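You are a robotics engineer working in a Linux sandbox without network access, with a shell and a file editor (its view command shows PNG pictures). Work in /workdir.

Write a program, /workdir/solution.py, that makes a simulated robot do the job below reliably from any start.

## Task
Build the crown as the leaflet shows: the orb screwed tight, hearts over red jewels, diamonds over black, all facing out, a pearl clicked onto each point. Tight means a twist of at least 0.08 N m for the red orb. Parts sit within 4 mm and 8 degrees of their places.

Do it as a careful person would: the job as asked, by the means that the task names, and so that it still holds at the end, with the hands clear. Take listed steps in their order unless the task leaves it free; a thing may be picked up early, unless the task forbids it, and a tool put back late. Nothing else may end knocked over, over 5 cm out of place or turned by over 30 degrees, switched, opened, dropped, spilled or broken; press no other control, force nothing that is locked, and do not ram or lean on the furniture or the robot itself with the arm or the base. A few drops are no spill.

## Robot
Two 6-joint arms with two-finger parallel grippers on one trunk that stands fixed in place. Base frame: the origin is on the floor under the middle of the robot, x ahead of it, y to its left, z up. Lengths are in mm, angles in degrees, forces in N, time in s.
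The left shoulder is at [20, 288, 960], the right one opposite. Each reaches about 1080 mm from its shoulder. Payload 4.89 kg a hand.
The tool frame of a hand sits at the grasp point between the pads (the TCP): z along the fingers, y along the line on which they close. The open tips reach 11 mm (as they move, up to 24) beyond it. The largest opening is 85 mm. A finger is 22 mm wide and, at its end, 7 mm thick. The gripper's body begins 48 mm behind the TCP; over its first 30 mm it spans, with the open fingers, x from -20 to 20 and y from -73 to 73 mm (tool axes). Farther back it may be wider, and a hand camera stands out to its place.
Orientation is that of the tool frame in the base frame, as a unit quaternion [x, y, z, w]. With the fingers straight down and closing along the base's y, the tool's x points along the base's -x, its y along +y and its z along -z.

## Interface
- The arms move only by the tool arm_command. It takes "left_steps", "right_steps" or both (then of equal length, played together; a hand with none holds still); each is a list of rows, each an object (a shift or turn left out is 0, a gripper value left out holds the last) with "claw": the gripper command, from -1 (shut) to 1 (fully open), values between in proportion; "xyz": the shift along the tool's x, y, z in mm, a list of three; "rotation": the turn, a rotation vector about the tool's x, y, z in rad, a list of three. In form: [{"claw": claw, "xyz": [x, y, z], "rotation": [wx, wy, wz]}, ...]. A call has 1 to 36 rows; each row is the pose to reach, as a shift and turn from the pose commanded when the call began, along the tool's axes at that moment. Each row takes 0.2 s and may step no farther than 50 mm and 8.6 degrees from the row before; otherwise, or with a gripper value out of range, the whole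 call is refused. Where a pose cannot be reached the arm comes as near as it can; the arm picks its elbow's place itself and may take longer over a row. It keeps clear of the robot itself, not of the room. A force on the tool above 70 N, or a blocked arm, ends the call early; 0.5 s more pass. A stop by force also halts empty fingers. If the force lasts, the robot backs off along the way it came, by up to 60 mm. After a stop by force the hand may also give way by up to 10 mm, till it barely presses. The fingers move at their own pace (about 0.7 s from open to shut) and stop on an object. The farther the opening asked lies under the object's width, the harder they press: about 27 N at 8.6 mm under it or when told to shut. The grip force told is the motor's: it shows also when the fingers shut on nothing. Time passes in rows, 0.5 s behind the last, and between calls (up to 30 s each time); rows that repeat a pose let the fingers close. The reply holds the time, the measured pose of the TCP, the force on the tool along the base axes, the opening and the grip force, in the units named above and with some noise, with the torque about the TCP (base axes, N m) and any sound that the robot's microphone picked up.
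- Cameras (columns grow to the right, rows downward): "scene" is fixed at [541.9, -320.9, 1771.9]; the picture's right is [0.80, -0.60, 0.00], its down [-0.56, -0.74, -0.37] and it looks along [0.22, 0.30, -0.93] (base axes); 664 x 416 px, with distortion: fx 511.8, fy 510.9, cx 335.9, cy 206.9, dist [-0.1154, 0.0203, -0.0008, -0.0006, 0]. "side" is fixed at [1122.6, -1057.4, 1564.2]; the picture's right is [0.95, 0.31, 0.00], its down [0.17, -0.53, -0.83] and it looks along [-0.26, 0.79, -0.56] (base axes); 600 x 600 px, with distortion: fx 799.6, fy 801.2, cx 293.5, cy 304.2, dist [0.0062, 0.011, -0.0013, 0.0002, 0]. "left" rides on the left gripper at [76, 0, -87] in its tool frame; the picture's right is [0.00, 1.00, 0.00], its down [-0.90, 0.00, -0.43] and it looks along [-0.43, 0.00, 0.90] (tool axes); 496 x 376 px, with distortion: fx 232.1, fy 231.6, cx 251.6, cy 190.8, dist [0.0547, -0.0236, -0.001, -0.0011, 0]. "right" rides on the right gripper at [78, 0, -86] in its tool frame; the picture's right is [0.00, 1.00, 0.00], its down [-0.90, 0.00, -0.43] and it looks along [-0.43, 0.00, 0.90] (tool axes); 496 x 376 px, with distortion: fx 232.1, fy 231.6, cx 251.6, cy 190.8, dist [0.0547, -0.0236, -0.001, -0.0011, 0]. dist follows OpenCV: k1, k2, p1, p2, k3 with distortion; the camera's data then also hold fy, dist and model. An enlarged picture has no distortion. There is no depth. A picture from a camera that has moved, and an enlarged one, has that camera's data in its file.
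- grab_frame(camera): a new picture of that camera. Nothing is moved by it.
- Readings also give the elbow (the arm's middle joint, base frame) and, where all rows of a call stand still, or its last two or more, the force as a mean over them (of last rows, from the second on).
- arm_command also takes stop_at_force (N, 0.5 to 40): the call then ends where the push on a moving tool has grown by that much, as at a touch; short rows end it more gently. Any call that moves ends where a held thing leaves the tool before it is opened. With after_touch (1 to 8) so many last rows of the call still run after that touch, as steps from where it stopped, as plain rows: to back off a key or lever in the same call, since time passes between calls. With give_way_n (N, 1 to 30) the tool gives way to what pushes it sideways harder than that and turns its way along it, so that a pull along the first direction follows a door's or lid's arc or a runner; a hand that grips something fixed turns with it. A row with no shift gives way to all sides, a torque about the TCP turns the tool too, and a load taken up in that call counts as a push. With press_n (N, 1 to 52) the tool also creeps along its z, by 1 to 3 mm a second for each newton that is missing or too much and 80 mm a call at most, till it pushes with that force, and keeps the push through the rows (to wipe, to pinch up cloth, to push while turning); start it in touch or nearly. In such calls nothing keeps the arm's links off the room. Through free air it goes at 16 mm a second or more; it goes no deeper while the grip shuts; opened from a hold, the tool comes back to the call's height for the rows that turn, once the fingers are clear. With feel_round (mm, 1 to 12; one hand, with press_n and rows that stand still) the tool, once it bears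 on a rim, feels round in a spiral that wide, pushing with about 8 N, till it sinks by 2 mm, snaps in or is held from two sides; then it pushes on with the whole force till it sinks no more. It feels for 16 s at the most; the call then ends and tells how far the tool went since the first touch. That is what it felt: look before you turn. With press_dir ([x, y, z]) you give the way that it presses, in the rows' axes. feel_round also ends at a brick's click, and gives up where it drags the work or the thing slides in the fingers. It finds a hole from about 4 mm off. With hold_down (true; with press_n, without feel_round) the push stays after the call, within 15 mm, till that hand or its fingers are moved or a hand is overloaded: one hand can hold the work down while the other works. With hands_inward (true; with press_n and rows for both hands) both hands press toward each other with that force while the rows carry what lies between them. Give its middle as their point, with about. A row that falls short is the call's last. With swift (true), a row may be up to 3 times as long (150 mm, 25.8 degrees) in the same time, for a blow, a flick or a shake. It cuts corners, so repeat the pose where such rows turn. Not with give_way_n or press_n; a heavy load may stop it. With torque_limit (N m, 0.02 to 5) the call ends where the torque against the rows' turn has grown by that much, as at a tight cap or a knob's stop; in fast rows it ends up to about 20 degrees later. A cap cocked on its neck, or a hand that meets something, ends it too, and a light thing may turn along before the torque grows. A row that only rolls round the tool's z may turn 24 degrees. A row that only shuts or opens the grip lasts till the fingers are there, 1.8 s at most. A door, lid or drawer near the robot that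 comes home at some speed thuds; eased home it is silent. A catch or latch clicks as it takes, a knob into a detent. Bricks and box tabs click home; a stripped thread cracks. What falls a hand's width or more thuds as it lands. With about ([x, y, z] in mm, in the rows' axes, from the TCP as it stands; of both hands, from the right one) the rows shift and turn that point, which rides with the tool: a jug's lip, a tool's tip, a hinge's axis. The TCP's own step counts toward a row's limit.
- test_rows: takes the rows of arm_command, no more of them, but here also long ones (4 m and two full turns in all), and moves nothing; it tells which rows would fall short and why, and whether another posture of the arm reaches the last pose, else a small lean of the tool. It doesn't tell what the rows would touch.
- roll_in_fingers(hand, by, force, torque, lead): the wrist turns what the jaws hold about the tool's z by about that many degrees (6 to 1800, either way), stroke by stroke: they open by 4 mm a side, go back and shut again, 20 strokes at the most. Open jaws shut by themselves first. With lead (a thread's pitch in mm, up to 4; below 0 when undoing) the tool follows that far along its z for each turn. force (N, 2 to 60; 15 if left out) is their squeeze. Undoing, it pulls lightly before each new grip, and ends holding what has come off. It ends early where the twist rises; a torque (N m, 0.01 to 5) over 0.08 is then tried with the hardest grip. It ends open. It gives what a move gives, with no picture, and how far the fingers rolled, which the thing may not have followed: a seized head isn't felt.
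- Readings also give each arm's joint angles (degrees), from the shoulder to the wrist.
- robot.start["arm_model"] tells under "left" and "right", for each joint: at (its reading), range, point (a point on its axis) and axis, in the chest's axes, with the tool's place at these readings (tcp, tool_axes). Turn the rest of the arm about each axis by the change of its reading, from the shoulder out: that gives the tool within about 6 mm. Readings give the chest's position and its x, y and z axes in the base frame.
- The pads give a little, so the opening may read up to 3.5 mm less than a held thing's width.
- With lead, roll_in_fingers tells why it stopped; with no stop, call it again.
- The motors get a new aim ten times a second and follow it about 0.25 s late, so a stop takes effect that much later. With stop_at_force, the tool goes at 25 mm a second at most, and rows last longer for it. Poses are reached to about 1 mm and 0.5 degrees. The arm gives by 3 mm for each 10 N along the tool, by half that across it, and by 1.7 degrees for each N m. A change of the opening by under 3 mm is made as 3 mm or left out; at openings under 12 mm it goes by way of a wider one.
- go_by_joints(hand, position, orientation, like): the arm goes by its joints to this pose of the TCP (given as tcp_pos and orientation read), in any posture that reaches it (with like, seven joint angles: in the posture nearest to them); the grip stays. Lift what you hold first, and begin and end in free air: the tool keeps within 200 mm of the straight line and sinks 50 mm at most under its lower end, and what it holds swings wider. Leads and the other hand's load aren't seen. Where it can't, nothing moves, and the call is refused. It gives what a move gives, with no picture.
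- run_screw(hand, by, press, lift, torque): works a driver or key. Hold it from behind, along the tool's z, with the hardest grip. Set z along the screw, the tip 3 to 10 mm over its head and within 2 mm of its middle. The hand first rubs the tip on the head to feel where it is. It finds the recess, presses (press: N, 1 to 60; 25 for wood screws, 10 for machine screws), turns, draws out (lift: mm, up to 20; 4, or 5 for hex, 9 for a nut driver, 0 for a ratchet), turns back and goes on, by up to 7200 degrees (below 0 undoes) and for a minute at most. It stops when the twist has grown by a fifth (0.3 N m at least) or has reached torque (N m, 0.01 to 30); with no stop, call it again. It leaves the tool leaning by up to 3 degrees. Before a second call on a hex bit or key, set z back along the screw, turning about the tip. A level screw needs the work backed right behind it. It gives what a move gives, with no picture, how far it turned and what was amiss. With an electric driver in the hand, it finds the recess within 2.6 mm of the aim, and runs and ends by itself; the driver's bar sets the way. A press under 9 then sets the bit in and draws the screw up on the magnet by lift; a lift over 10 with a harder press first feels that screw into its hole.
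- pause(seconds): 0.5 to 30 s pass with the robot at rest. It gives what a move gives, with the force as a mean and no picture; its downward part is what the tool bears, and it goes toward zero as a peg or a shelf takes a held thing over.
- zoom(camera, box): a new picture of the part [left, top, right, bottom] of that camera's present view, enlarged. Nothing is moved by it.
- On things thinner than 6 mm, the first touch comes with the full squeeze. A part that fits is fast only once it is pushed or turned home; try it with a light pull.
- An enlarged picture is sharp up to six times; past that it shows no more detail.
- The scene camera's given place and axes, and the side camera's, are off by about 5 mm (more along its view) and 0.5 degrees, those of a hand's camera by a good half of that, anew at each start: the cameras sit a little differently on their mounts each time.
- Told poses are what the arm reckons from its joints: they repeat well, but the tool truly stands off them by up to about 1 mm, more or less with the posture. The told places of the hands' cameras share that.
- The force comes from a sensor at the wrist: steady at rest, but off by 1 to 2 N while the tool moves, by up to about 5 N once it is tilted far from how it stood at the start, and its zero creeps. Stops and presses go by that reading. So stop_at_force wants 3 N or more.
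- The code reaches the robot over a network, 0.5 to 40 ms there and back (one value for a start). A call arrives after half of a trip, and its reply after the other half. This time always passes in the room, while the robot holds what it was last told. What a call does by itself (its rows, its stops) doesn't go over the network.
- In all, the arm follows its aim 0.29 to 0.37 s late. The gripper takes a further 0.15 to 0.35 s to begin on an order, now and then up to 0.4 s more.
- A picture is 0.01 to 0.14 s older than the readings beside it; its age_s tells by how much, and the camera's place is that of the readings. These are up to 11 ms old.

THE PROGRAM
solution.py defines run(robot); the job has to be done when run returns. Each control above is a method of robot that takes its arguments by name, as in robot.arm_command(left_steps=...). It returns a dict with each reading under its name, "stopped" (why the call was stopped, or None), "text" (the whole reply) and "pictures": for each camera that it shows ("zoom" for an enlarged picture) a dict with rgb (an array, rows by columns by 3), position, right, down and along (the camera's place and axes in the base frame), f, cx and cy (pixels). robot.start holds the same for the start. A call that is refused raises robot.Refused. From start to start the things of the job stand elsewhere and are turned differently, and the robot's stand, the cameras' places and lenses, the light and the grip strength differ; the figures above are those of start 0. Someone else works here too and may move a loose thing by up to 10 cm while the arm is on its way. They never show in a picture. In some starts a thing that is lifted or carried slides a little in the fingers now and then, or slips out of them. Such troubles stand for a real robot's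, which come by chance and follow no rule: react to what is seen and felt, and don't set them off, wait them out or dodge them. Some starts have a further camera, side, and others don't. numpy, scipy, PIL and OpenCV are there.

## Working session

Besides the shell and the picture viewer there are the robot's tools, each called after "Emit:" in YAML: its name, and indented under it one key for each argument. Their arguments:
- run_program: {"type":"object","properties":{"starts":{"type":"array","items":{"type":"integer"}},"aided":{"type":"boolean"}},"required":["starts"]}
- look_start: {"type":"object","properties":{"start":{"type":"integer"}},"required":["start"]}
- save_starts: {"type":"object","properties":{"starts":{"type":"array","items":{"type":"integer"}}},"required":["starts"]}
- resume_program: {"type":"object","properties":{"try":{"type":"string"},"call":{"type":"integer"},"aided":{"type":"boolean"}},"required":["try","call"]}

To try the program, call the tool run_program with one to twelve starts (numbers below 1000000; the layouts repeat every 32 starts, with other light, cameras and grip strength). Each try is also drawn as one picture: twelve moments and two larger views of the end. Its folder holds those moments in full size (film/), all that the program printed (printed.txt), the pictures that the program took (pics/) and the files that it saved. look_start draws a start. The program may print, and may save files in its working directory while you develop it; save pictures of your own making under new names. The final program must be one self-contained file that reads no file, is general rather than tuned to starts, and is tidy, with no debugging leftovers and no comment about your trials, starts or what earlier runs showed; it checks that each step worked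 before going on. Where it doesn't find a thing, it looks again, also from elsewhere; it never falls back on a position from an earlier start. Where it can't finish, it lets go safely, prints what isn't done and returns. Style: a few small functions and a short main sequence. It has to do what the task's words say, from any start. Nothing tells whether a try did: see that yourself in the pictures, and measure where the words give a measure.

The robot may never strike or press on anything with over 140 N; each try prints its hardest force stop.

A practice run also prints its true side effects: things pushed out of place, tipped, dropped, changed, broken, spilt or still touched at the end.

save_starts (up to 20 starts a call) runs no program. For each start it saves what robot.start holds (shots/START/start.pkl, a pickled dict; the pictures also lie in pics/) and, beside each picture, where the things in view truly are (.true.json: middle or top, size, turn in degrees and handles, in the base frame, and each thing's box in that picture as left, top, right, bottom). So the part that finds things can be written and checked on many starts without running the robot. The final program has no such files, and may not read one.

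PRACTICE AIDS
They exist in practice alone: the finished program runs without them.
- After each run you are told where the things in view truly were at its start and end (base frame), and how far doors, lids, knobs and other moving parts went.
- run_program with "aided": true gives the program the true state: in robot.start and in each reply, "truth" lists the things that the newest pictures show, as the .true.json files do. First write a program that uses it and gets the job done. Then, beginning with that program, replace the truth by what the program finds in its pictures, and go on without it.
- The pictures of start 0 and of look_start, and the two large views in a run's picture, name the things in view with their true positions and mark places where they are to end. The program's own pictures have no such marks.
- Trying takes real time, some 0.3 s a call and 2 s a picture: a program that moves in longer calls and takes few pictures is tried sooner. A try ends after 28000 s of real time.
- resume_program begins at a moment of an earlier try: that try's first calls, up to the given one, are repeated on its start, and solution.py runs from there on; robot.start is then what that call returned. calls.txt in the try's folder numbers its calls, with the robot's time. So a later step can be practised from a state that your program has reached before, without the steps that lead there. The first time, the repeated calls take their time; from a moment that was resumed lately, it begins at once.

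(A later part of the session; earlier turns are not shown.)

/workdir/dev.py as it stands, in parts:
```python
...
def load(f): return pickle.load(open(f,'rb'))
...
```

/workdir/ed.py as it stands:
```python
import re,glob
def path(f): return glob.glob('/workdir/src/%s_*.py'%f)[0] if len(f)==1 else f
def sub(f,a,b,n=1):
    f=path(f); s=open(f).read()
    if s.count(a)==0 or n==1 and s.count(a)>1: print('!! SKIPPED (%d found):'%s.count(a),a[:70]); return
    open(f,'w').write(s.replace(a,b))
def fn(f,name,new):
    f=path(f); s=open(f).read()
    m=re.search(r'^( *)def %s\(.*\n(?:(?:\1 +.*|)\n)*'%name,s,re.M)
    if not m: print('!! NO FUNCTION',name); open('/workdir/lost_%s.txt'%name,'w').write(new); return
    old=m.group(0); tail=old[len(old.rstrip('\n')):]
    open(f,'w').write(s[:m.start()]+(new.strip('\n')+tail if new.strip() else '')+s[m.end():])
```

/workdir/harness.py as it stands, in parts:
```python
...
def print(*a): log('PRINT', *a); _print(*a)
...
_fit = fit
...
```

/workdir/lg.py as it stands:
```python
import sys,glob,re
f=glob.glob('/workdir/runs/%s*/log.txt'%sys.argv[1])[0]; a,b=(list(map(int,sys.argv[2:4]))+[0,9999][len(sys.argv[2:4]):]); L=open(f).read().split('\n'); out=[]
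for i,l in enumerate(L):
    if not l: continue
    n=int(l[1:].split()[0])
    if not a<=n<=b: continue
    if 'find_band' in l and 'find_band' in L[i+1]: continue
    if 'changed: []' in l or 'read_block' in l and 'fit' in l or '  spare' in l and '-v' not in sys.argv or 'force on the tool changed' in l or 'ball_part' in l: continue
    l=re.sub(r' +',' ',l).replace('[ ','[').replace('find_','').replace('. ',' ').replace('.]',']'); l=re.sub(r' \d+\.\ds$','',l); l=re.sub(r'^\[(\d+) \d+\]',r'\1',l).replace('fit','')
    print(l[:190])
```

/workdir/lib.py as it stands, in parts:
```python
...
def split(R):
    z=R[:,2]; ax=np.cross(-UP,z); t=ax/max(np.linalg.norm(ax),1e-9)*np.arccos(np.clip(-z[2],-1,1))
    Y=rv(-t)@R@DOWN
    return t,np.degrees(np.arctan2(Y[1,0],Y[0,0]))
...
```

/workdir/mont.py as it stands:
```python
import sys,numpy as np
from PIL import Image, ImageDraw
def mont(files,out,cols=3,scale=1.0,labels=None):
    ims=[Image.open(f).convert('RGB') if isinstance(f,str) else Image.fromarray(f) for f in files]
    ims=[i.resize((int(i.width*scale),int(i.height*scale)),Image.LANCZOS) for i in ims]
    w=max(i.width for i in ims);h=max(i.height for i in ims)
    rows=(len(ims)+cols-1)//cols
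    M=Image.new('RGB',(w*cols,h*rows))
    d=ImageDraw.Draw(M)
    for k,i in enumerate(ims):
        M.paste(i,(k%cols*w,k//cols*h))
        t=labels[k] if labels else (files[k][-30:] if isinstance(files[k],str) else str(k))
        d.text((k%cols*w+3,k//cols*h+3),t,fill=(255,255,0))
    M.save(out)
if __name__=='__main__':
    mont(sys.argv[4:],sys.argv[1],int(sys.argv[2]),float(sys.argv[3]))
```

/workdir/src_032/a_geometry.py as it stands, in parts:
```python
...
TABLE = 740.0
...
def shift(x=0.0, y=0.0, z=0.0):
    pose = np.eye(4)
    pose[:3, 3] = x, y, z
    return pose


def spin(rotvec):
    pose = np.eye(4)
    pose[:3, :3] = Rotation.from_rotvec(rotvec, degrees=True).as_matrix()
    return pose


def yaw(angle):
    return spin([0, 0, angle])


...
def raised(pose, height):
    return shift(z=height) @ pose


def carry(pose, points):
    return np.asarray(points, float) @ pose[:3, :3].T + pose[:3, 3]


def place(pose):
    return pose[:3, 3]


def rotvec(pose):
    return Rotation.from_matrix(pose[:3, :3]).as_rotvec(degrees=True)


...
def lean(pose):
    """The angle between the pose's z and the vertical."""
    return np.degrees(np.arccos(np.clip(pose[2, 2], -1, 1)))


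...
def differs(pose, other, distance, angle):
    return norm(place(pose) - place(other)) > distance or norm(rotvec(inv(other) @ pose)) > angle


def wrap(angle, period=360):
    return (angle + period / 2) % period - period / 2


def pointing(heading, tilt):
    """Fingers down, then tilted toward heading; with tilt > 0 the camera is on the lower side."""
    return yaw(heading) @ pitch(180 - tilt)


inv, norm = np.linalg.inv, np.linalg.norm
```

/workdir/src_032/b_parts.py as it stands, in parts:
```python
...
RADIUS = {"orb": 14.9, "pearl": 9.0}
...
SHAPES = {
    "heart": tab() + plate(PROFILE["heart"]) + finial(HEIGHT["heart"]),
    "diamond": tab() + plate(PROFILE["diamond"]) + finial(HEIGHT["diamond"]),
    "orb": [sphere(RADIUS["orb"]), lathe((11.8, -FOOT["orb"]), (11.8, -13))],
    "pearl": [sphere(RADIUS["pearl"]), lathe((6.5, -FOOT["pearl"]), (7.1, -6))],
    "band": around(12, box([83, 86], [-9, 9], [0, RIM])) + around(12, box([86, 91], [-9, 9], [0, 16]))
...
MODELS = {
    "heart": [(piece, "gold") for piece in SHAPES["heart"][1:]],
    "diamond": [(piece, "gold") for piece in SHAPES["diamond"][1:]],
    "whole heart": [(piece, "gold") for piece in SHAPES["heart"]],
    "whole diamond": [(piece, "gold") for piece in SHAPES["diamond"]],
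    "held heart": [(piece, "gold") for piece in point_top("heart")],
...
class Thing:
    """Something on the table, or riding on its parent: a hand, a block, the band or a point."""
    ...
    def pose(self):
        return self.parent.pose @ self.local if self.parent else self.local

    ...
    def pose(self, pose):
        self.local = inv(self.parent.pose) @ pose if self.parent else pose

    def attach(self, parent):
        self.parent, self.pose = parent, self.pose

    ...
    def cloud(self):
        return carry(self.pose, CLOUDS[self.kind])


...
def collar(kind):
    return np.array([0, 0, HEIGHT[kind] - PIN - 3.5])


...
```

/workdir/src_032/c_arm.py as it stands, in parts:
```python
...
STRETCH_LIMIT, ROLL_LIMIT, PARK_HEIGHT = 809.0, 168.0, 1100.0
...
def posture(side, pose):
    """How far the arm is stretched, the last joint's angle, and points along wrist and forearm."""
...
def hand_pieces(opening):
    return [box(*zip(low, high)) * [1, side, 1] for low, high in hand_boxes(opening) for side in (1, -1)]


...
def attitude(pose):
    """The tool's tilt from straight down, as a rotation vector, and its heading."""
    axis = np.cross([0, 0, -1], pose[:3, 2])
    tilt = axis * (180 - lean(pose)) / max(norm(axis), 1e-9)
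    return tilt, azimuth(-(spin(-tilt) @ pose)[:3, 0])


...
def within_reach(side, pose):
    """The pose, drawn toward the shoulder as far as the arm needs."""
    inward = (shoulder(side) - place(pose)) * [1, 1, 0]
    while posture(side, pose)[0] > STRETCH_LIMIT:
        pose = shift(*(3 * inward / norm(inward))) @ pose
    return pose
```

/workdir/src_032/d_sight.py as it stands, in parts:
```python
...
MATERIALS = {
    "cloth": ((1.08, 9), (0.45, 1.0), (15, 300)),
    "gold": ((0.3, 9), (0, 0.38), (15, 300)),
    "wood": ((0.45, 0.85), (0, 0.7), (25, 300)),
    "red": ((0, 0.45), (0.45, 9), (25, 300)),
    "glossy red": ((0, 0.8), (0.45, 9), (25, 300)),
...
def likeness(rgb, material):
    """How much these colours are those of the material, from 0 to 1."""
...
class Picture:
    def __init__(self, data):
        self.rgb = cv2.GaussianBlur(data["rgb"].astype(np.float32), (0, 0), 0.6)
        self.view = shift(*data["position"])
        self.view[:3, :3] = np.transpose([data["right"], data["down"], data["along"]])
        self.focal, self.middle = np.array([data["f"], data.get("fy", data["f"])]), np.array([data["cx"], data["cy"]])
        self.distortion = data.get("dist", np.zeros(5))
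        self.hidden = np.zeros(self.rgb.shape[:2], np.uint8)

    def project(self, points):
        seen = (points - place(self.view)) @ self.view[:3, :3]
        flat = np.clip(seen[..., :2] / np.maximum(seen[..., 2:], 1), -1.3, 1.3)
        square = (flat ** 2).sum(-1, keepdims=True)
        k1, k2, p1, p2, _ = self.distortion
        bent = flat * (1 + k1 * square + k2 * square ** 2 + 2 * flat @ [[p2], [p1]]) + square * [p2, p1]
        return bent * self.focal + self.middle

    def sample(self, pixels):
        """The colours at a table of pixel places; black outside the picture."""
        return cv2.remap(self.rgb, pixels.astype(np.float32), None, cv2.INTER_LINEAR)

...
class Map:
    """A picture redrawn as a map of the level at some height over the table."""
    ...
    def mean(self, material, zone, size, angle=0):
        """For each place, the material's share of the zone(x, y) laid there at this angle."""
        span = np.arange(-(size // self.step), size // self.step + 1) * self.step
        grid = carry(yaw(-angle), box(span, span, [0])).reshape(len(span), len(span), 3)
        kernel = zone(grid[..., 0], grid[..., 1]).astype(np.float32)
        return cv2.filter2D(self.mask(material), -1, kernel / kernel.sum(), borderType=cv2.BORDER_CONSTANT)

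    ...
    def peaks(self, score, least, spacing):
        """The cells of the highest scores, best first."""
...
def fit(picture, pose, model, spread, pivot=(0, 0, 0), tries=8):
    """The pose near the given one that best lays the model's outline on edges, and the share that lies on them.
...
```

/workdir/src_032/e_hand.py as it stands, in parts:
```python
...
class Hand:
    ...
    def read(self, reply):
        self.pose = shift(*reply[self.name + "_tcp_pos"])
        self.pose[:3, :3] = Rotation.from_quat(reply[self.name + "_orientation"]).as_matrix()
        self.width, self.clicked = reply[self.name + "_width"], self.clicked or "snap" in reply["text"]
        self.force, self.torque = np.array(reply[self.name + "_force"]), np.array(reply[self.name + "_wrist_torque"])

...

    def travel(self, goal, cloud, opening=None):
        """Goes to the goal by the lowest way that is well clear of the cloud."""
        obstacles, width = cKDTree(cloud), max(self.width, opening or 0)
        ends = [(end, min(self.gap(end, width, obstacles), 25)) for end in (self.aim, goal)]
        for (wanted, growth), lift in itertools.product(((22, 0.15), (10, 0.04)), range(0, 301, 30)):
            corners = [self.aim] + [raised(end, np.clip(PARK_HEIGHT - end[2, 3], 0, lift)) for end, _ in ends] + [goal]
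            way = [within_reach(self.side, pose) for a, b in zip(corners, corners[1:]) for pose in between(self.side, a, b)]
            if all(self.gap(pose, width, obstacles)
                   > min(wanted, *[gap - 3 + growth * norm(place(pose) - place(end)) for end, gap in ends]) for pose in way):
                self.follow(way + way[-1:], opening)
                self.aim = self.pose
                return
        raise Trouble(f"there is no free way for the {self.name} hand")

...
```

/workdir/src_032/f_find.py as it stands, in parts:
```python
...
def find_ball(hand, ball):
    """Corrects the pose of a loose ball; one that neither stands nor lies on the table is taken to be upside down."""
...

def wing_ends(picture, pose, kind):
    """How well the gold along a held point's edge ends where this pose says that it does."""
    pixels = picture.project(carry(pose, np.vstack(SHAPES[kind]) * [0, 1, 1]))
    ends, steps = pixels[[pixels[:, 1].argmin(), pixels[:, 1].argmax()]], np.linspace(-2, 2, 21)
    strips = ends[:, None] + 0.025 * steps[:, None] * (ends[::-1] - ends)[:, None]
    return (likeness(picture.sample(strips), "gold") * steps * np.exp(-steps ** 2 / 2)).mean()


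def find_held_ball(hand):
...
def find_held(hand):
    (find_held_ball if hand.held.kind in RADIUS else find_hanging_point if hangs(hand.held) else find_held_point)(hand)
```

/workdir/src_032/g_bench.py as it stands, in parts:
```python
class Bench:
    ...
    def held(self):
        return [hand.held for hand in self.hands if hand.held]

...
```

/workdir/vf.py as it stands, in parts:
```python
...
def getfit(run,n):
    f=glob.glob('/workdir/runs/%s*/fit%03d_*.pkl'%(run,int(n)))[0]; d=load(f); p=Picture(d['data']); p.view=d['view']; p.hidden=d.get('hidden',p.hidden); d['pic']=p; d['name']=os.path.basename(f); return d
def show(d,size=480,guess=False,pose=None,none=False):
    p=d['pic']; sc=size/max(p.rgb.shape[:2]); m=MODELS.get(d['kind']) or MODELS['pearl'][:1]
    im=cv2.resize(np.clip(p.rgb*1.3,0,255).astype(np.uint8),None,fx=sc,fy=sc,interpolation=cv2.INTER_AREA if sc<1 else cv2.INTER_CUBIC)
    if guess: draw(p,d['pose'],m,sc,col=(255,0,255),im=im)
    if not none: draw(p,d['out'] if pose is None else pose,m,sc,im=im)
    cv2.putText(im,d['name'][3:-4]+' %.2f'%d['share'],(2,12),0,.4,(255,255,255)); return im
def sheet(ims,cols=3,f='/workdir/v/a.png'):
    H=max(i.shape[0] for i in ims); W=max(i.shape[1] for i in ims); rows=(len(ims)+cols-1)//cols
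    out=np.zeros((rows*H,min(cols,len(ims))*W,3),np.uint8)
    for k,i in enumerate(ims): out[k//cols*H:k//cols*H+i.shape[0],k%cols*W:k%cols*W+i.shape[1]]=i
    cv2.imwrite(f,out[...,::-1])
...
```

View /workdir/v/a.png

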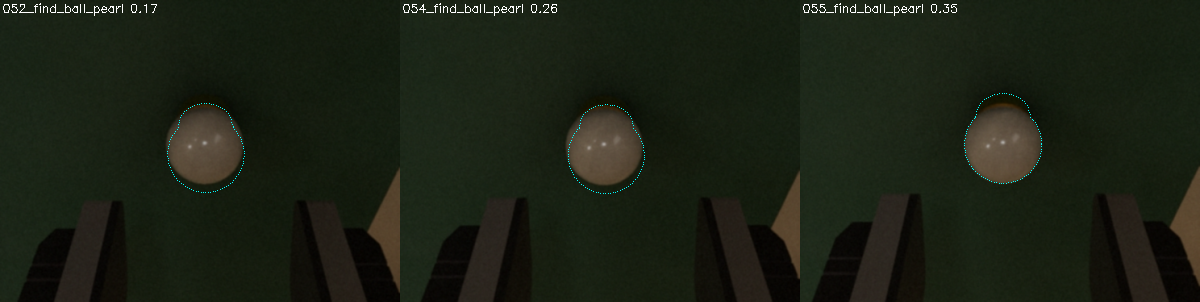

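```bash
cd /workdir && export OMP_NUM_THREADS=1; cat > t_c.py <<'E'
from vf import *
R=[]
for f in sorted(glob.glob('runs/03[034]*/fit*_find_ball_pearl.pkl')):
    d=load(f); p=Picture(d['data']); p.view=d['view']
    c=p.project(place(d['out'])); r=9*p.focal[0]/norm(place(d['out'])-place(p.view)); a=np.linspace(0,6.28,40); ring=np.c_[np.cos(a),np.sin(a)]
    col=np.median(p.sample((c+.8*r*ring)[None])[0],0); bg=np.median(p.rgb.reshape(-1,3),0)
    R.append((col.max(),col,bg,d['share'],max(d['shares'][:1]),f[5:-20]))
R.sort(key=lambda r:r[0])
for r in R[:22]+R[-2:]: print(r[1].round(),((r[1][1:]+4)/(r[1][:2]+4)),r[2].round(),'%.2f %.2f'%r[3:5],r[5])
print(len(R))
E
python3 t_c.py
```

```text
[38. 51. 35.] [1.3  0.72] [39. 49. 33.] 0.02 0.02 034_start1041/fit065
[52. 46. 37.] [0.9  0.82] [36. 44. 30.] 0.20 0.21 034_start1041/fit098
[41. 52. 37.] [1.26 0.72] [41. 51. 35.] 0.21 0.23 034_start1041/fit077
[55. 53. 41.] [0.96 0.8 ] [39. 48. 33.] 0.22 0.23 034_start1041/fit085
[59. 53. 42.] [0.91 0.81] [39. 49. 33.] 0.22 0.23 034_start1041/fit081
[59. 50. 37.] [0.86 0.76] [40. 51. 35.] 0.20 0.21 034_start1041/fit106
[59. 50. 40.] [0.86 0.81] [17. 23. 13.] 0.16 0.17 034_start1037/fit053
[60. 50. 39.] [0.85 0.79] [17. 23. 13.] 0.17 0.18 034_start1037/fit052
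[62. 53. 41.] [0.87 0.8 ] [18. 24. 14.] 0.26 0.28 034_start1037/fit054
[64. 54. 42.] [0.85 0.79] [19. 25. 15.] 0.35 0.39 034_start1037/fit055
[51. 68. 46.] [1.3 0.7] [55. 71. 48.] 0.01 0.01 033_start1029/fit048
[57. 74. 51.] [1.29 0.7 ] [63. 79. 54.] 0.02 0.02 030_start173/fit038
[77. 60. 30.] [0.79 0.52] [71. 88. 60.] 0.03 0.02 030_start173/fit046
[63. 78. 51.] [1.23 0.66] [61. 74. 48.] 0.01 0.01 030_start176/fit055
[80. 70. 57.] [0.88 0.82] [23. 32. 21.] 0.59 0.63 034_start1037/fit046
[62. 81. 56.] [1.27 0.71] [68. 86. 58.] 0.02 0.02 030_start173/fit047
[65. 84. 58.] [1.28 0.71] [72. 90. 61.] 0.03 0.01 030_start173/fit045
[85. 65. 33.] [0.77 0.54] [74. 91. 62.] 0.02 0.02 030_start173/fit037
[85. 70. 51.] [0.83 0.74] [44. 51. 32.] 0.46 0.30 030_start162/fit061
[86. 72. 55.] [0.84 0.78] [32. 36. 24.] 0.64 0.57 034_start1038/fit064
[87. 76. 57.] [0.88 0.76] [31. 41. 24.] 0.69 0.70 034_start1043/fit052
[87. 75. 56.] [0.88 0.75] [30. 39. 23.] 0.78 0.73 034_start1043/fit058
[207. 184. 147.] [0.89 0.8 ] [ 86. 109.  77.] 0.88 0.93 030_start171/fit040
[209. 181. 146.] [0.87 0.81] [76. 96. 66.] 0.86 0.92 034_start1046/fit056
200
```

```bash
cd /workdir && export OMP_NUM_THREADS=1; cat > t_g.py <<'E'
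from vf import *
import collections
R=collections.defaultdict(list)
for f in sorted(glob.glob('runs/03[034]*/fit*.pkl')):
    d=load(f)
    if 'data' not in d: continue
    m=np.median(d['data']['rgb'].max(-1)); R[os.path.basename(f)[7:-4]].append((m,d['share'],f))
for k,v in R.items():
    m=np.array([x[0] for x in v]); s=np.array([x[1] for x in v]); dark=m<40
    print('%-28s n %3d median pct'%(k,len(v)),np.percentile(m,[0,5,25,50]).round(),'dark',dark.sum(),'share dark',np.percentile(s[dark],[0,25,50]) if dark.any() else '','bright',np.percentile(s[~dark],[5,25,50]) if (~dark).any() else '')
pickle.dump(dict(R),open('dark.pkl','wb'))
E
python3 t_g.py
```

```text
calibrate_pads               n  60 median pct [50. 72. 84. 92.] dark 0 share dark  bright [0.84 0.9  0.92]
find_band_band               n 591 median pct [29. 57. 66. 73.] dark 14 share dark [0.39 0.59 0.76] bright [0.38 0.62 0.74]
_band                        n  30 median pct [81. 83. 90. 99.] dark 0 share dark  bright [0.37 0.41 0.44]
inspect_block_block          n 115 median pct [29. 63. 68. 73.] dark 1 share dark [0.52 0.52 0.52] bright [0.54 0.55 0.56]
find_ball_orb                n 136 median pct [32. 56. 66. 76.] dark 2 share dark [0.6  0.61 0.63] bright [0.11 0.15 0.75]
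find_held_ball_orb           n  29 median pct [29. 43. 56. 63.] dark 1 share dark [0.71 0.71 0.71] bright [0.63 0.73 0.81]
find_point_heart             n 179 median pct [30. 54. 66. 72.] dark 2 share dark [0.54 0.55 0.56] bright [0.51 0.55 0.62]
find_held_point_heart        n  94 median pct [35. 55. 63. 70.] dark 2 share dark [0.68 0.7  0.71] bright [0.5  0.69 0.75]
find_point_diamond           n 175 median pct [29. 62. 71. 82.] dark 2 share dark [0.47 0.48 0.49] bright [0.51 0.57 0.63]
find_held_point_diamond      n  89 median pct [36. 55. 65. 71.] dark 1 share dark [0.7 0.7 0.7] bright [0.7  0.75 0.78]
find_ball_pearl              n 200 median pct [23. 46. 59. 69.] dark 7 share dark [0.16 0.21 0.35] bright [0.13 0.81 0.85]
find_held_ball_pearl         n 175 median pct [23. 49. 58. 64.] dark 2 share dark [0.24 0.26 0.29] bright [0.44 0.51 0.68]
find_pin_diamond             n  88 median pct [25. 51. 59. 71.] dark 1 share dark [0.47 0.47 0.47] bright [0.46 0.56 0.61]
find_pin_heart               n  87 median pct [36. 54. 63. 71.] dark 1 share dark [0.67 0.67 0.67] bright [0.46 0.62 0.72]
find_hanging_point_heart     n   1 median pct [87. 87. 87. 87.] dark 0 share dark  bright [0.75 0.75 0.75]
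find_hanging_point_diamond   n   1 median pct [112. 112. 112. 112.] dark 0 share dark  bright [0.77 0.77 0.77]
```

```bash
cd /workdir && export OMP_NUM_THREADS=1; cat > t_g2.py <<'E'
from vf import *
import dev
R=pickle.load(open('dark.pkl','rb'))
class H:
    def look(s,*a): return s.pic
shares=[]; _fit=dev.fit
def spy(*a,**k):
    r=_fit(*a,**k); shares.append(r[1]); return r
dev.fit=spy
def replay(d,name,gain):
    p=Picture(d['data']); p.view=d['view']; p.rgb=p.rgb*gain; shares.clear(); kind=d['kind'].split()[-1]
    if 'hand' not in d:
        p.hidden=d['hidden']; return dev.fit(p,d['pose'],MODELS[d['kind']],d['spread'],d['pivot'],d['tries'])
    h=H(); h.pic=p; h.pose=d['hand']; h.width=d['width']; t=Thing(kind,d['pose'])
    try:
        if name.startswith('find_ball'): dev.find_ball(h,t)
        else: t.attach(h); h.held=t; dev.find_held(h)
    except Trouble: pass
    return t.pose,max(shares[name.startswith('find_ball'):])
for k,v in R.items():
    for m,s,f in sorted(v)[:4]:
        if m<48:
            d=load(f); a=replay(d,k,1); b=replay(d,k,55/m); dd=inv(a[0])@b[0]
            print('%-24s med %d share %.2f -> %.2f moved %.1f mm %.1f deg'%(k,m,a[1],b[1],norm(place(dd)),lean(dd)),f[5:26])
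E
python3 t_g2.py
```

```text
find_band_band           med 29 share 0.39 -> 0.42 moved 0.0 mm 0.0 deg 034_start1037/fit040_
find_band_band           med 29 share 0.64 -> 0.67 moved 0.0 mm 0.0 deg 034_start1037/fit041_
find_band_band           med 31 share 0.57 -> 0.59 moved 0.0 mm 0.0 deg 034_start1037/fit025_
find_band_band           med 31 share 0.76 -> 0.78 moved 0.0 mm 0.0 deg 034_start1037/fit026_
inspect_block_block      med 29 share 0.52 -> 0.56 moved 0.0 mm 0.0 deg 034_start1037/fit007_
find_ball_orb            med 32 share 0.60 -> 0.69 moved 0.0 mm 0.0 deg 034_start1037/fit010_
find_ball_orb            med 37 share 0.67 -> 0.76 moved 0.0 mm 0.0 deg 034_start1037/fit008_
find_held_ball_orb       med 29 share 0.71 -> 0.67 moved 0.0 mm 0.0 deg 034_start1037/fit011_
find_held_ball_orb       med 43 share 0.82 -> 0.81 moved 0.0 mm 0.0 deg 030_start173/fit012_f
find_held_ball_orb       med 43 share 0.83 -> 0.82 moved 0.0 mm 0.0 deg 034_start1038/fit011_
find_point_heart         med 30 share 0.59 -> 0.65 moved 0.0 mm 0.0 deg 034_start1037/fit027_
find_point_heart         med 38 share 0.54 -> 0.55 moved 0.1 mm 0.0 deg 034_start1037/fit030_
find_point_heart         med 40 share 0.65 -> 0.70 moved 0.1 mm 0.0 deg 034_start1037/fit016_
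find_point_heart         med 43 share 0.51 -> 0.51 moved 0.1 mm 0.0 deg 034_start1037/fit019_
find_held_point_heart    med 35 share 0.68 -> 0.73 moved 0.0 mm 0.0 deg 034_start1037/fit028_
find_held_point_heart    med 38 share 0.74 -> 0.79 moved 0.0 mm 0.0 deg 034_start1037/fit017_
find_point_diamond       med 29 share 0.51 -> 0.53 moved 0.0 mm 0.1 deg 034_start1037/fit038_
find_point_diamond       med 30 share 0.47 -> 0.55 moved 0.0 mm 0.0 deg 034_start1037/fit035_
find_held_point_diamond  med 36 share 0.70 -> 0.77 moved 0.0 mm 0.0 deg 034_start1037/fit036_
find_ball_pearl          med 23 share 0.16 -> 0.77 moved 2.7 mm 0.0 deg 034_start1037/fit053_
find_ball_pearl          med 23 share 0.17 -> 0.78 moved 2.6 mm 0.0 deg 034_start1037/fit052_
find_ball_pearl          med 25 share 0.26 -> 0.77 moved 2.7 mm 0.0 deg 034_start1037/fit054_
find_ball_pearl          med 26 share 0.35 -> 0.78 moved 0.1 mm 0.0 deg 034_start1037/fit055_
find_held_ball_pearl     med 23 share 0.33 -> 0.67 moved 0.0 mm 0.0 deg 034_start1037/fit047_
find_held_ball_pearl     med 27 share 0.24 -> 0.43 moved 0.0 mm 0.0 deg 034_start1037/fit056_
find_held_ball_pearl     med 45 share 0.65 -> 0.74 moved 0.0 mm 0.0 deg 034_start1043/fit053_
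find_held_ball_pearl     med 46 share 0.49 -> 0.49 moved 0.0 mm 0.0 deg 034_start1043/fit062_
find_pin_diamond         med 25 share 0.47 -> 0.46 moved 0.9 mm 0.9 deg 034_start1037/fit057_
find_pin_diamond         med 43 share 0.72 -> 0.73 moved 0.7 mm 0.8 deg 030_start180/fit062_f
find_pin_heart           med 36 share 0.67 -> 0.72 moved 0.1 mm 0.0 deg 034_start1037/fit048_
find_pin_heart           med 47 share 0.48 -> 0.51 moved 2.5 mm 1.8 deg 030_start164/fit057_f
```

```bash
cd /workdir && export OMP_NUM_THREADS=1; cat > e17.py <<'E'
from ed import *
sub('d','''(0, 0), 0.6)
''','''(0, 0), 0.6)
        self.rgb *= 55 / np.clip(np.median(self.rgb.max(-1)), 12, 55)  # brightens a dark picture
''')
E
python3 e17.py; cat > t_k.py <<'E'
from dev import *
def scores(picture):
    off_block=lambda x,y: np.maximum(abs(x) - 105, abs(y) - 36)
    level, angles = Map(picture, 10, step=3.0), range(0, 180, 4)
    s = np.array([level.mean("wood", lambda x, y: off_block(x, y) < 0, 130, angle)* level.mean("cloth", lambda x, y: abs(off_block(x, y) - 8) < 6, 130, angle) for angle in angles]).max(0)
    return [(round(float(s[c]),2),*level.points[c][:2].astype(int).tolist()) for c in level.peaks(s,.3,90)[:4]]
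for d in sorted(glob.glob('runs/03[04]*')):
    f=sorted(glob.glob(d+'/scene*.pkl'))[0]; print(d[5:],scores(Picture(load(f)[0])))
E
python3 t_k.py; python3 vf.py 034_start1039 31 33 35 -s420; python3 lg.py 034_start1039 170 186 | cut -c1-150; cp v/a.png v/b.png; python3 -c "
import cv2,pickle,numpy as np,glob
a=pickle.load(open(sorted(glob.glob('runs/034_start1047/scene*.pkl'))[0],'rb'))[0]['rgb'][...,::-1]; b=cv2.imread('v/b.png')
o=np.zeros((b.shape[0]+416,max(b.shape[1],664),3),np.uint8); o[:b.shape[0],:b.shape[1]]=b; o[b.shape[0]:,:664]=a; cv2.imwrite('v/a.png',o)"
```

```text
030_start161 [(0.88, 828, -273), (0.86, 822, 135), (0.47, 699, -630), (0.47, 732, 135)]
030_start162 [(0.84, 825, 177), (0.82, 819, -240), (0.47, 909, -240), (0.47, 909, 210)]
030_start164 [(0.88, 840, 165), (0.87, 870, -237), (0.53, 744, -633), (0.47, 780, -237)]
030_start167 [(0.9, 828, 96), (0.85, 813, -288), (0.48, 918, 96), (0.48, 738, 96)]
030_start171 [(0.88, 801, -324), (0.84, 615, 54), (0.51, 1038, -621), (0.48, 570, -24)]
030_start172 [(0.89, 831, -99), (0.76, 786, 273), (0.48, 741, -93), (0.48, 921, -105)]
030_start173 [(0.76, 840, 210), (0.59, 750, -180), (0.54, 699, -600), (0.46, 930, -585)]
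030_start176 [(0.82, 813, -318), (0.69, 825, 96), (0.46, 900, -294), (0.45, 726, -342)]
030_start177 [(0.85, 774, 210), (0.8, 840, -240), (0.49, 702, -600), (0.46, 750, -252)]
030_start180 [(0.81, 864, -240), (0.79, 834, 138), (0.51, 729, -633), (0.46, 774, -234)]
030_start181 [(0.88, 810, -102), (0.85, 861, 243), (0.54, 687, -489), (0.46, 900, -108)]
030_start190 [(0.85, 738, -180), (0.81, 876, 228), (0.55, 693, -588), (0.49, 828, -171)]
034_start1036 [(0.84, 825, -102), (0.82, 777, 264), (0.46, 915, -108), (0.45, 867, 252)]
034_start1037 [(0.87, 753, -192), (0.86, 846, 204), (0.47, 759, 180), (0.47, 933, 228)]
034_start1038 [(0.86, 825, -303), (0.8, 915, 129), (0.48, 735, -291), (0.47, 915, -315)]
034_start1039 [(0.86, 888, 195), (0.83, 852, -270), (0.54, 693, -627), (0.46, 972, 234)]
034_start1040 [(0.92, 810, 90), (0.79, 798, -321), (0.47, 900, 90), (0.46, 720, 90)]
034_start1041 [(0.93, 768, 222), (0.81, 828, -222), (0.53, 690, -570), (0.47, 858, 216)]
034_start1042 [(0.85, 816, -153), (0.83, 828, 243), (0.5, 693, -546), (0.47, 906, -147)]
034_start1043 [(0.88, 804, 216), (0.87, 840, -180), (0.54, 738, -543), (0.45, 894, 228)]
034_start1044 [(0.82, 882, -255), (0.77, 852, 120), (0.48, 792, -246), (0.46, 972, -267)]
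034_start1045 [(0.84, 864, 246), (0.8, 813, -99), (0.55, 690, -492), (0.45, 723, -93)]
034_start1046 [(0.86, 783, -153), (0.85, 732, 204), (0.53, 690, -579), (0.47, 873, -153)]
034_start1047 [(0.69, 867, 186), (0.57, 813, -216), (0.5, 696, -627), (0.45, 930, -612)]
170 027_held_point_heart q 0.46 d [0 -2.8 -38.3] [6.8 0.1 0.3] no truth SLIDE
171 028_band_band q 0.89 d [-0 0.7 -0.6] [0 -0.1 0 ] no truth
171 -> False
171 put_on heart [938.3 2.4 785.6]
173 029_held_point_heart q 0.45 d [-0.2 1.9 4.2] [0.1 0 0.2] no truth 
174 030_band_band q 0.90 d [-0.2 -0 -1 ] [0 -0.1 0.1] no truth
176 touch True off [0.2 0.4 15 ] F [-0.2 1.7 1.8] Tz -0.13 w 3.9
177 ! ['stopped in row 2 (right hand): it sank and bears again, or is held from two sides; the commanded pose is now the measured one']
177 FEEL dz -7.9 F [-0.2 1.6 3.6] w 3.9
178 -> False
178 put_on heart [938.1 2.4 785.2]
180 031_held_point_heart q 0.48 d [0.4 -0.8 0.1] [-0.4 -0.3 0 ] no truth 
181 032_band_band q 0.88 d [-0.2 1.4 -0.8] [0 -0.1 -0.1] no truth
183 touch True off [0.2 -0 15.9] F [0.1 1.4 2.7] Tz -0.12 w 3.9
184 ! ['stopped in row 2 (right hand): it sank and bears again, or is held from two sides; the commanded pose is now the measured one']
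184 FEEL dz -7.7 F [0 1.4 3.4] w 3.9
185 -> False
185 put_on heart [936.9 2.9 785.4]
```

View /workdir/v/a.png

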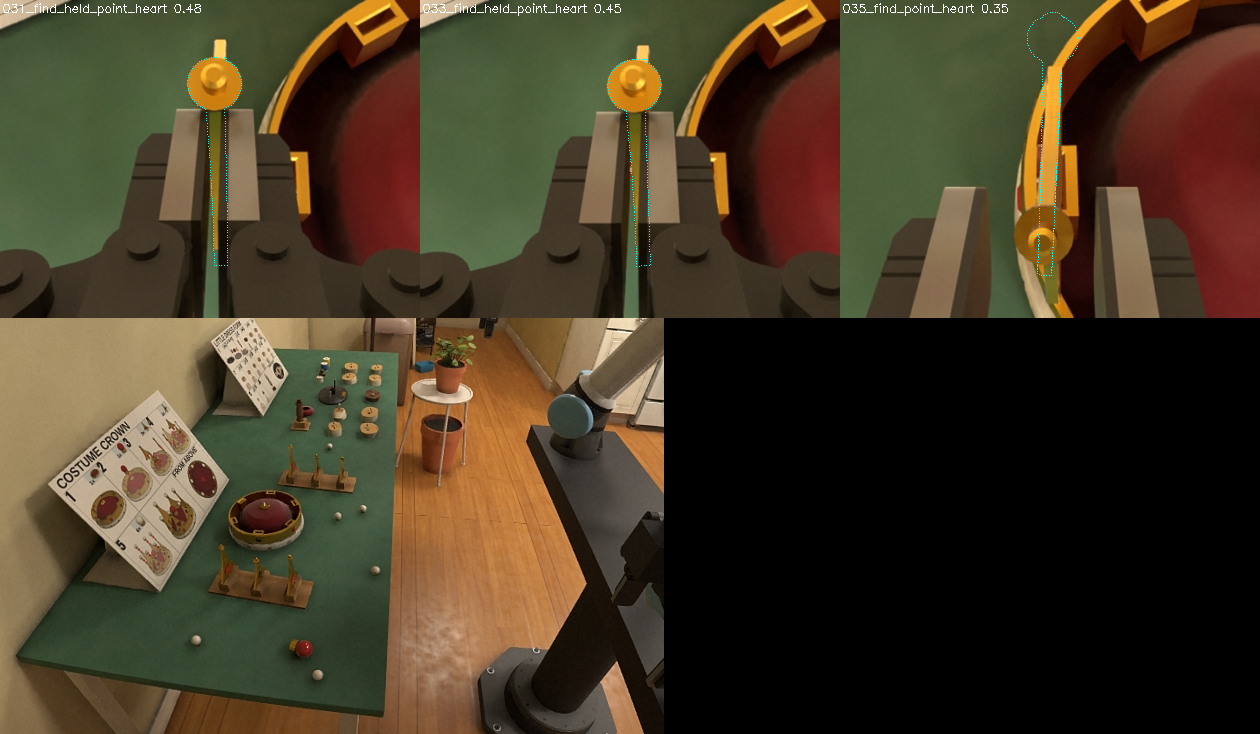

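```bash
cd /workdir && export OMP_NUM_THREADS=1; cat > t_h.py <<'E'
from vf import *
ims=[]
for n in (27,29,31):
    d=getfit('034_start1039',n); p=d['pic']; pose=d['out']; pivot=shift(*collar('heart'))
    print(n,'local',place(inv(d['hand'])@pose),rotvec(inv(d['pose'])@pose), 'lean',lean(pose))
    sc={t:wing_ends(p,pose@pivot@spin([t,0,0])@inv(pivot),'heart') for t in np.arange(-20,20.1,1)}
    print(' '.join('%d:%.0f'%(t,1000*v) for t,v in sc.items()))
    for t in (0,-7,7):
        q=pose@pivot@spin([t,0,0])@inv(pivot); im=show(d,430,none=True); s=430/max(p.rgb.shape[:2])
        for u in p.project(carry(q,np.array([[0,32.8,5.8],[0,-32.8,5.8],[0,19.2,22],[0,-19.2,22]])))*s: cv2.circle(im,tuple(u.round().astype(int)),3,(255,0,255),1)
        if n==27: ims.append(im)
sheet(ims,3)
E
python3 t_h.py
```

```text
27 local [-42.38  -0.03  79.22] [6.84 0.06 0.31] lean 6.902028392168708
-20:0 -19:0 -18:0 -17:0 -16:0 -15:0 -14:0 -13:0 -12:0 -11:0 -10:0 -9:3 -8:14 -7:19 -6:5 -5:-14 -4:-18 -3:-9 -2:13 -1:62 0:101 1:100 2:100 3:100 4:100 5:99 6:99 7:96 8:93 9:89 10:85 11:81 12:74 13:71 14:68 15:63 16:59 17:55 18:51 19:49 20:45
29 local [-40.62   0.19  74.97] [0.14 0.04 0.18] lean 0.2829034688376861
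-20:0 -19:0 -18:0 -17:0 -16:0 -15:0 -14:0 -13:0 -12:0 -11:0 -10:2 -9:3 -8:6 -7:5 -6:-4 -5:-9 -4:-4 -3:-0 -2:21 -1:71 0:103 1:103 2:102 3:102 4:102 5:102 6:100 7:98 8:95 9:92 10:88 11:83 12:79 13:76 14:70 15:65 16:64 17:59 18:54 19:52 20:52
31 local [-40.02  -0.17  75.44] [-0.37 -0.28  0.03] lean 0.43362591150703644
-20:0 -19:0 -18:0 -17:0 -16:0 -15:0 -14:0 -13:0 -12:0 -11:0 -10:0 -9:0 -8:0 -7:1 -6:2 -5:0 -4:-1 -3:-2 -2:11 -1:57 0:101 1:93 2:93 3:93 4:92 5:91 6:91 7:91 8:89 9:82 10:82 11:77 12:72 13:68 14:64 15:61 16:59 17:54 18:49 19:49 20:48
```

View /workdir/v/a.png

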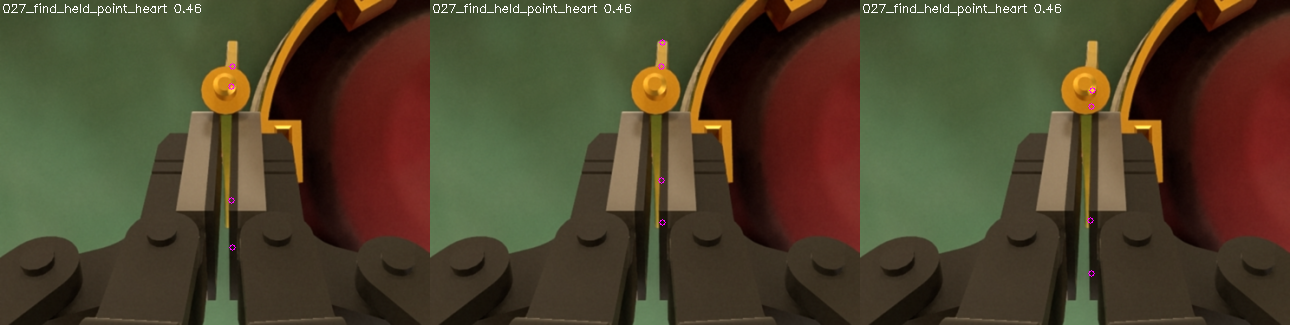

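```bash
cd /workdir && export OMP_NUM_THREADS=1; ls runs/*/fit*_find_held_point*.pkl | wc -l; grep -h "held_point.*SLIDE" runs/0[23]*/log.txt | wc -l; cat > t_h2.py <<'E'
from vf import *
import dev,re
# collects the poses before the wing search, for all slid points and some others
L=[]
for f in sorted(glob.glob('runs/0[23]*/fit*_find_held_point*.pkl')):
    d=load(f)
    if 'hand' not in d: continue
    slid=differs(inv(d['pose'])@d['out'],np.eye(4),5,6)
    if slid or f>'runs/030': L.append((f,slid,bool(d['truth'])))
print(len(L),sum(x[1] for x in L),sum(x[1] and x[2] for x in L),sum(x[2] for x in L)); pickle.dump(L,open('held.pkl','wb'))
d=getfit('034_start1039',27); p=d['pic']; pivot=shift(*collar('heart')); q=d['out']@pivot@spin([-7,0,0])@inv(pivot)
print(p.sample(p.project(carry(q,np.array([[[0,31,7],[0,27,12],[0,-31,7],[0,-27,12]]])))))
E
python3 t_h2.py
```

```text
851
25
214 25 22 138
[[[ 21.96  17.41  10.78]
  [ 50.91  43.06  30.44]
  [164.61 125.13  50.66]
  [160.89 123.2   52.73]]]
```

```bash
cd /workdir && export OMP_NUM_THREADS=1; cat > t_h3.py <<'E'
from vf import *
import dev
L=pickle.load(open('held.pkl','rb'))
MATERIALS['gleam']=((0.55,1.0),(0,0.56),(90,300))
old=dev.wing_ends
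def v1(picture,pose,kind):
    pixels = picture.project(carry(pose, np.vstack(SHAPES[kind]) * [0, 1, 1]))
    ends, steps = pixels[[pixels[:, 1].argmin(), pixels[:, 1].argmax()]], np.linspace(-2, 2, 21)
    rgb = picture.sample(ends[:, None] + 0.025 * steps[:, None] * (ends[::-1] - ends)[:, None])
    return (np.maximum(likeness(rgb, "gold"),likeness(rgb,'gleam')) * steps * np.exp(-steps ** 2 / 2)).mean()
def v2(picture,pose,kind):
    pixels = picture.project(carry(pose, np.vstack(SHAPES[kind]) * [0, 1, 1]))
    ends, steps = pixels[[pixels[:, 1].argmin(), pixels[:, 1].argmax()]], np.linspace(-2, 2, 21)
    rgb = picture.sample(ends[:, None] + 0.025 * steps[:, None] * (ends[::-1] - ends)[:, None])
    return (likeness(rgb,'g2') * steps * np.exp(-steps ** 2 / 2)).mean()
MATERIALS['g2']=((0.3,9),(0,0.52),(15,300))
def err(d,pose,kind):
    T=[t for t in d['truth'] if kind in t['name']]; c=carry(pose,[0,0,{'heart':32.25,'diamond':21.25}[kind]])
    return min(norm(c-t['centre']) for t in T) if T else np.nan
E=[]
for f,slid,tr in L:
    d=load(f); p=Picture(d['data']); p.view=d['view']; kind=d['kind'].split()[-1]; pose=d['out']; pivot=shift(*collar(kind)); row=[]
    sw={t:pose@pivot@spin([t,0,0])@inv(pivot) for t in np.arange(-12,12.1,.2)}
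    for fn in (old,v1,v2):
        t=max(sw,key=lambda t:fn(p,sw[t],kind)-abs(t)/1200); row+=[t,err(d,sw[t],kind)]
    E.append(row)
    if max(abs(row[0]-row[2]),abs(row[0]-row[4]))>.9: print(f[5:28],slid,np.round(row,1))
E=np.array(E); print(np.nanmean(E[:,1::2],0),np.nanpercentile(E[:,1::2],95,axis=0))
E
python3 t_h3.py
```

```text
030_start161/fit043_fin False [-0.   3.5  0.8  3.4  1.   3.4]
030_start162/fit036_fin False [-0.   2.5 -2.   2.4 -2.   2.4]
030_start176/fit033_fin False [-0.   1.7 -0.2  1.7  1.2  1.9]
030_start177/fit034_fin False [-0.   2.2 -1.6  1.8 -1.6  1.8]
031_start199/fit084_fin False [12.  11.9 12.  11.9  7.8 12.2]
031_start199/fit085_fin False [12.  12.  12.  12.   9.2 12.1]
033_start1025/fit032_fi False [-0.   3.4  1.   3.4 -0.2  3.5]
034_start1039/fit027_fi True [-0.   nan  6.2  nan -7.6  nan]
034_start1039/fit029_fi False [-0.   nan  6.   nan -7.6  nan]
034_start1039/fit031_fi False [-0.   nan  0.2  nan  3.   nan]
034_start1042/fit032_fi False [-0.   nan -0.2  nan  1.6  nan]
034_start1042/fit036_fi True [-0.   nan  1.   nan  0.6  nan]
034_start1046/fit044_fi False [-0.   nan  1.2  nan  1.2  nan]
[1.38 1.38 1.39] [3.45 3.4  3.4 ]
```

```bash
cd /workdir && export OMP_NUM_THREADS=1; python3 - <<'E'
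s=open('t_h3.py').read()
a=s.index('def v1'); b=s.index("MATERIALS['g2']")
s=s[:a]+'''def make(m):
  def v(picture,pose,kind):
    pixels = picture.project(carry(pose, SHAPES[kind][1] * [0, 1, 1]))
    ends, steps = pixels[[pixels[:, 1].argmin(), pixels[:, 1].argmax()]], np.linspace(-2, 2, 21)
    rgb = picture.sample(ends[:, None] + 0.025 * steps[:, None] * (ends[::-1] - ends)[:, None])
    return (likeness(rgb,m) * steps * np.exp(-steps ** 2 / 2)).mean()
  return v
v1,v2=make('gold'),make('g2')
'''+s[b:]
s=s.replace('>.9','>1.1')
open('t_h4.py','w').write(s)
E
python3 t_h4.py
```

```text
030_start172/fit032_fin False [-0.   2.2 -1.4  2.4 -1.8  2.5]
031_start199/fit084_fin False [12.  11.9 12.  11.9  8.  12.2]
033_start1026/fit043_fi True [-0.   3.9 -0.4  3.9 -1.2  4. ]
034_start1036/fit040_fi False [-0. nan -0. nan -2. nan]
034_start1039/fit027_fi True [-0.   nan  0.2  nan -7.6  nan]
034_start1039/fit029_fi False [-0.   nan -0.   nan -7.6  nan]
034_start1039/fit031_fi False [-0.   nan  0.4  nan -5.   nan]
034_start1039/fit033_fi False [-0.   nan  0.2  nan -3.4  nan]
034_start1043/fit039_fi False [-0.   nan  1.2  nan  2.4  nan]
[1.38 1.39 1.39] [3.45 3.44 3.45]
```

```bash
cd /workdir && export OMP_NUM_THREADS=1; cat > t_h5.py <<'E'
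from vf import *
ims=[]
for r,n,t in (('034_start1036',40,-2),('034_start1043',39,2.4),('030_start172',32,-1.8)):
    d=getfit(r,n); p=d['pic']; pose=d['out']; k=d['kind'].split()[-1]; pivot=shift(*collar(k)); im=show(d,560,none=True); s=560/max(p.rgb.shape[:2])
    for tt,col,dx in ((0,(0,255,255),-14),(t,(255,0,255),14)):
        q=pose@pivot@spin([tt,0,0])@inv(pivot); px=p.project(carry(q,SHAPES[k][1]*[0,1,1]))*s
        for u in px[[px[:,1].argmin(),px[:,1].argmax()]]: u=u.round().astype(int); cv2.line(im,(u[0]+dx-7,u[1]),(u[0]+dx+7,u[1]),col,1)
    ims.append(im[:,130:430])
sheet(ims,3)
E
python3 t_h5.py
```

```text
(no output)
```

View /workdir/v/a.png

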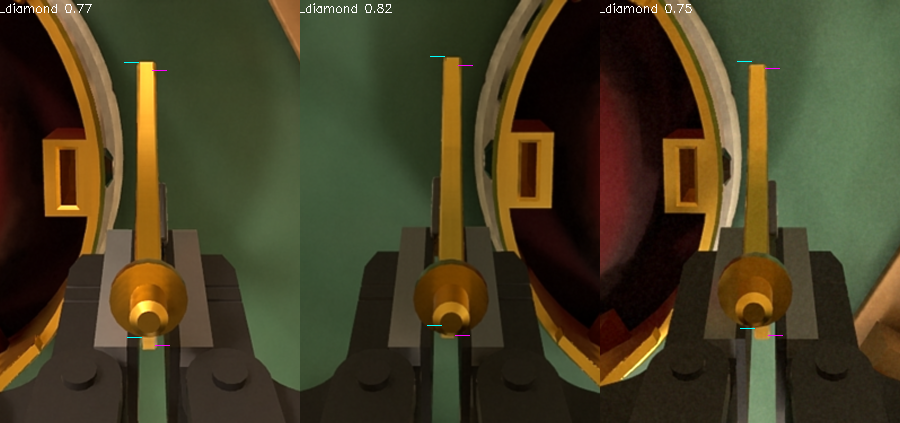

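```bash
cd /workdir && export OMP_NUM_THREADS=1; cat > e18.py <<'E'
from ed import *
sub('d','''    "wood": (''','''    "gleam": ((0.55, 1.0), (0, 0.56), (90, 300)),
    "wood": (''')
fn('f','wing_ends','''
def wing_ends(picture, pose, kind):
    """How well the gold along a held point's edge ends where this pose has the tips of its wings."""
    pixels = picture.project(carry(pose, SHAPES[kind][1] * [0, 1, 1]))
    ends, steps = pixels[[pixels[:, 1].argmin(), pixels[:, 1].argmax()]], np.linspace(-2, 2, 21)
    strips = picture.sample(ends[:, None] + 0.03 * steps[:, None] * (ends[::-1] - ends)[:, None])
    return (np.maximum(likeness(strips, "gold"), likeness(strips, "gleam")) * steps * np.exp(-steps ** 2 / 2)).mean()
''')
E
python3 e18.py; sed -i "s/^v1,v2=.*/v1=v2=old; old=lambda *a:0/" t_h4.py; python3 t_h4.py
```

```text
030_start172/fit032_fin False [-0.   2.2 -1.8  2.5 -1.8  2.5]
031_start199/fit084_fin False [-0.  14.1 12.  11.9 12.  11.9]
031_start199/fit085_fin False [-0.  14.1 12.  12.  12.  12. ]
033_start1025/fit032_fi False [-0.   3.4  1.2  3.5  1.2  3.5]
033_start1026/fit043_fi True [-0.   3.9 -1.2  4.  -1.2  4. ]
034_start1036/fit040_fi False [-0.   nan -1.6  nan -1.6  nan]
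034_start1039/fit027_fi True [-0.   nan -7.4  nan -7.4  nan]
034_start1039/fit029_fi False [-0.   nan -7.4  nan -7.4  nan]
034_start1039/fit031_fi False [-0.   nan -4.4  nan -4.4  nan]
034_start1039/fit033_fi False [-0.   nan -3.4  nan -3.4  nan]
034_start1043/fit039_fi False [-0.   nan  1.4  nan  1.4  nan]
[1.42 1.39 1.39] [3.45 3.46 3.46]
```

```bash
cd /workdir && export OMP_NUM_THREADS=1; cat > e19.py <<'E'
from ed import *
sub('e','''    def travel(self, goal, cloud, opening=None):
        """Goes to the goal by the lowest way that is well clear of the cloud."""
''','''    def low_route(self, goal, cloud, open_places):
        """Poses that bring the held ball to the goal low over open cloth, rather than over things or near the table's edge."""
        ground, edges = relief(cloud, 27), ConvexHull(open_places[:, :2]).equations
        body = np.vstack([place(self.held.local) + RADIUS[self.held.kind] * np.r_[np.zeros((1, 3)), np.eye(3), -np.eye(3)]]
                         + hand_pieces(self.width))
        parts, options = np.linspace(0, 1, 25), []
        floor = min(self.aim[2, 3], goal[2, 3])
        for size, heading in [(0, 0), *itertools.product((40, 80, 120, 170, 220), range(0, 360, 30))]:
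            route = []
            for part in parts:
                pose = blend(self.side, self.aim, goal, part)
                pose = shift(*(4 * part * (1 - part) * size * yaw(heading)[:2, 0]), floor - pose[2, 3]) @ pose
                route.append(within_reach(self.side, pose))
            points = np.array([carry(pose, body) for pose in route])
            lifts = maximum_filter1d(np.maximum(ground(points) + 27 - points[..., 2], 0).max(1), 3)
            track = points[:, 0] + lifts[:, None] * [0, 0, 1]
            hazard = 1 + 4 * (ground(track) > TABLE + 25) + np.maximum(track[:, :2] @ edges[:, :2].T + edges[:, 2], 0).max(1) / 15
            cost = (hazard * (track[:, 2] - TABLE)) @ norm(np.gradient(track, axis=0), axis=1)
            options.append((cost, [raised(pose, lift) for pose, lift in zip(route, lifts)]))
        return min(options, key=lambda option: option[0])[1]

    def travel(self, goal, cloud, opening=None, route=None):
        """Goes to the goal, straight or along the route, and as much higher as it takes to be well clear of the cloud."""
''')
sub('e','''            corners = [self.aim] + [raised(end, np.clip(PARK_HEIGHT - end[2, 3], 0, lift)) for end, _ in ends] + [goal]
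''','''            corners = [raised(pose, np.clip(PARK_HEIGHT - pose[2, 3], 0, lift)) for pose in route or (self.aim, goal)]
            corners = [self.aim, *corners, goal]
''')
fn('c','between','''
def blend(side, start, goal, parts):
    """The poses at these parts of the way from start to goal, rolling the way that the wrist can."""
    (tilt, heading), (goal_tilt, goal_heading) = attitude(start), attitude(goal)
    roll = posture(side, goal)[1] - posture(side, start)[1]
    turn, way = roll + wrap(goal_heading - heading - roll), place(goal) - place(start)
    return [shift(*(place(start) + part * way)) @ spin(tilt + part * (goal_tilt - tilt)) @ pointing(heading + part * turn, 0)
            for part in parts]
''')
E
echo drafted
```

```text
drafted
```

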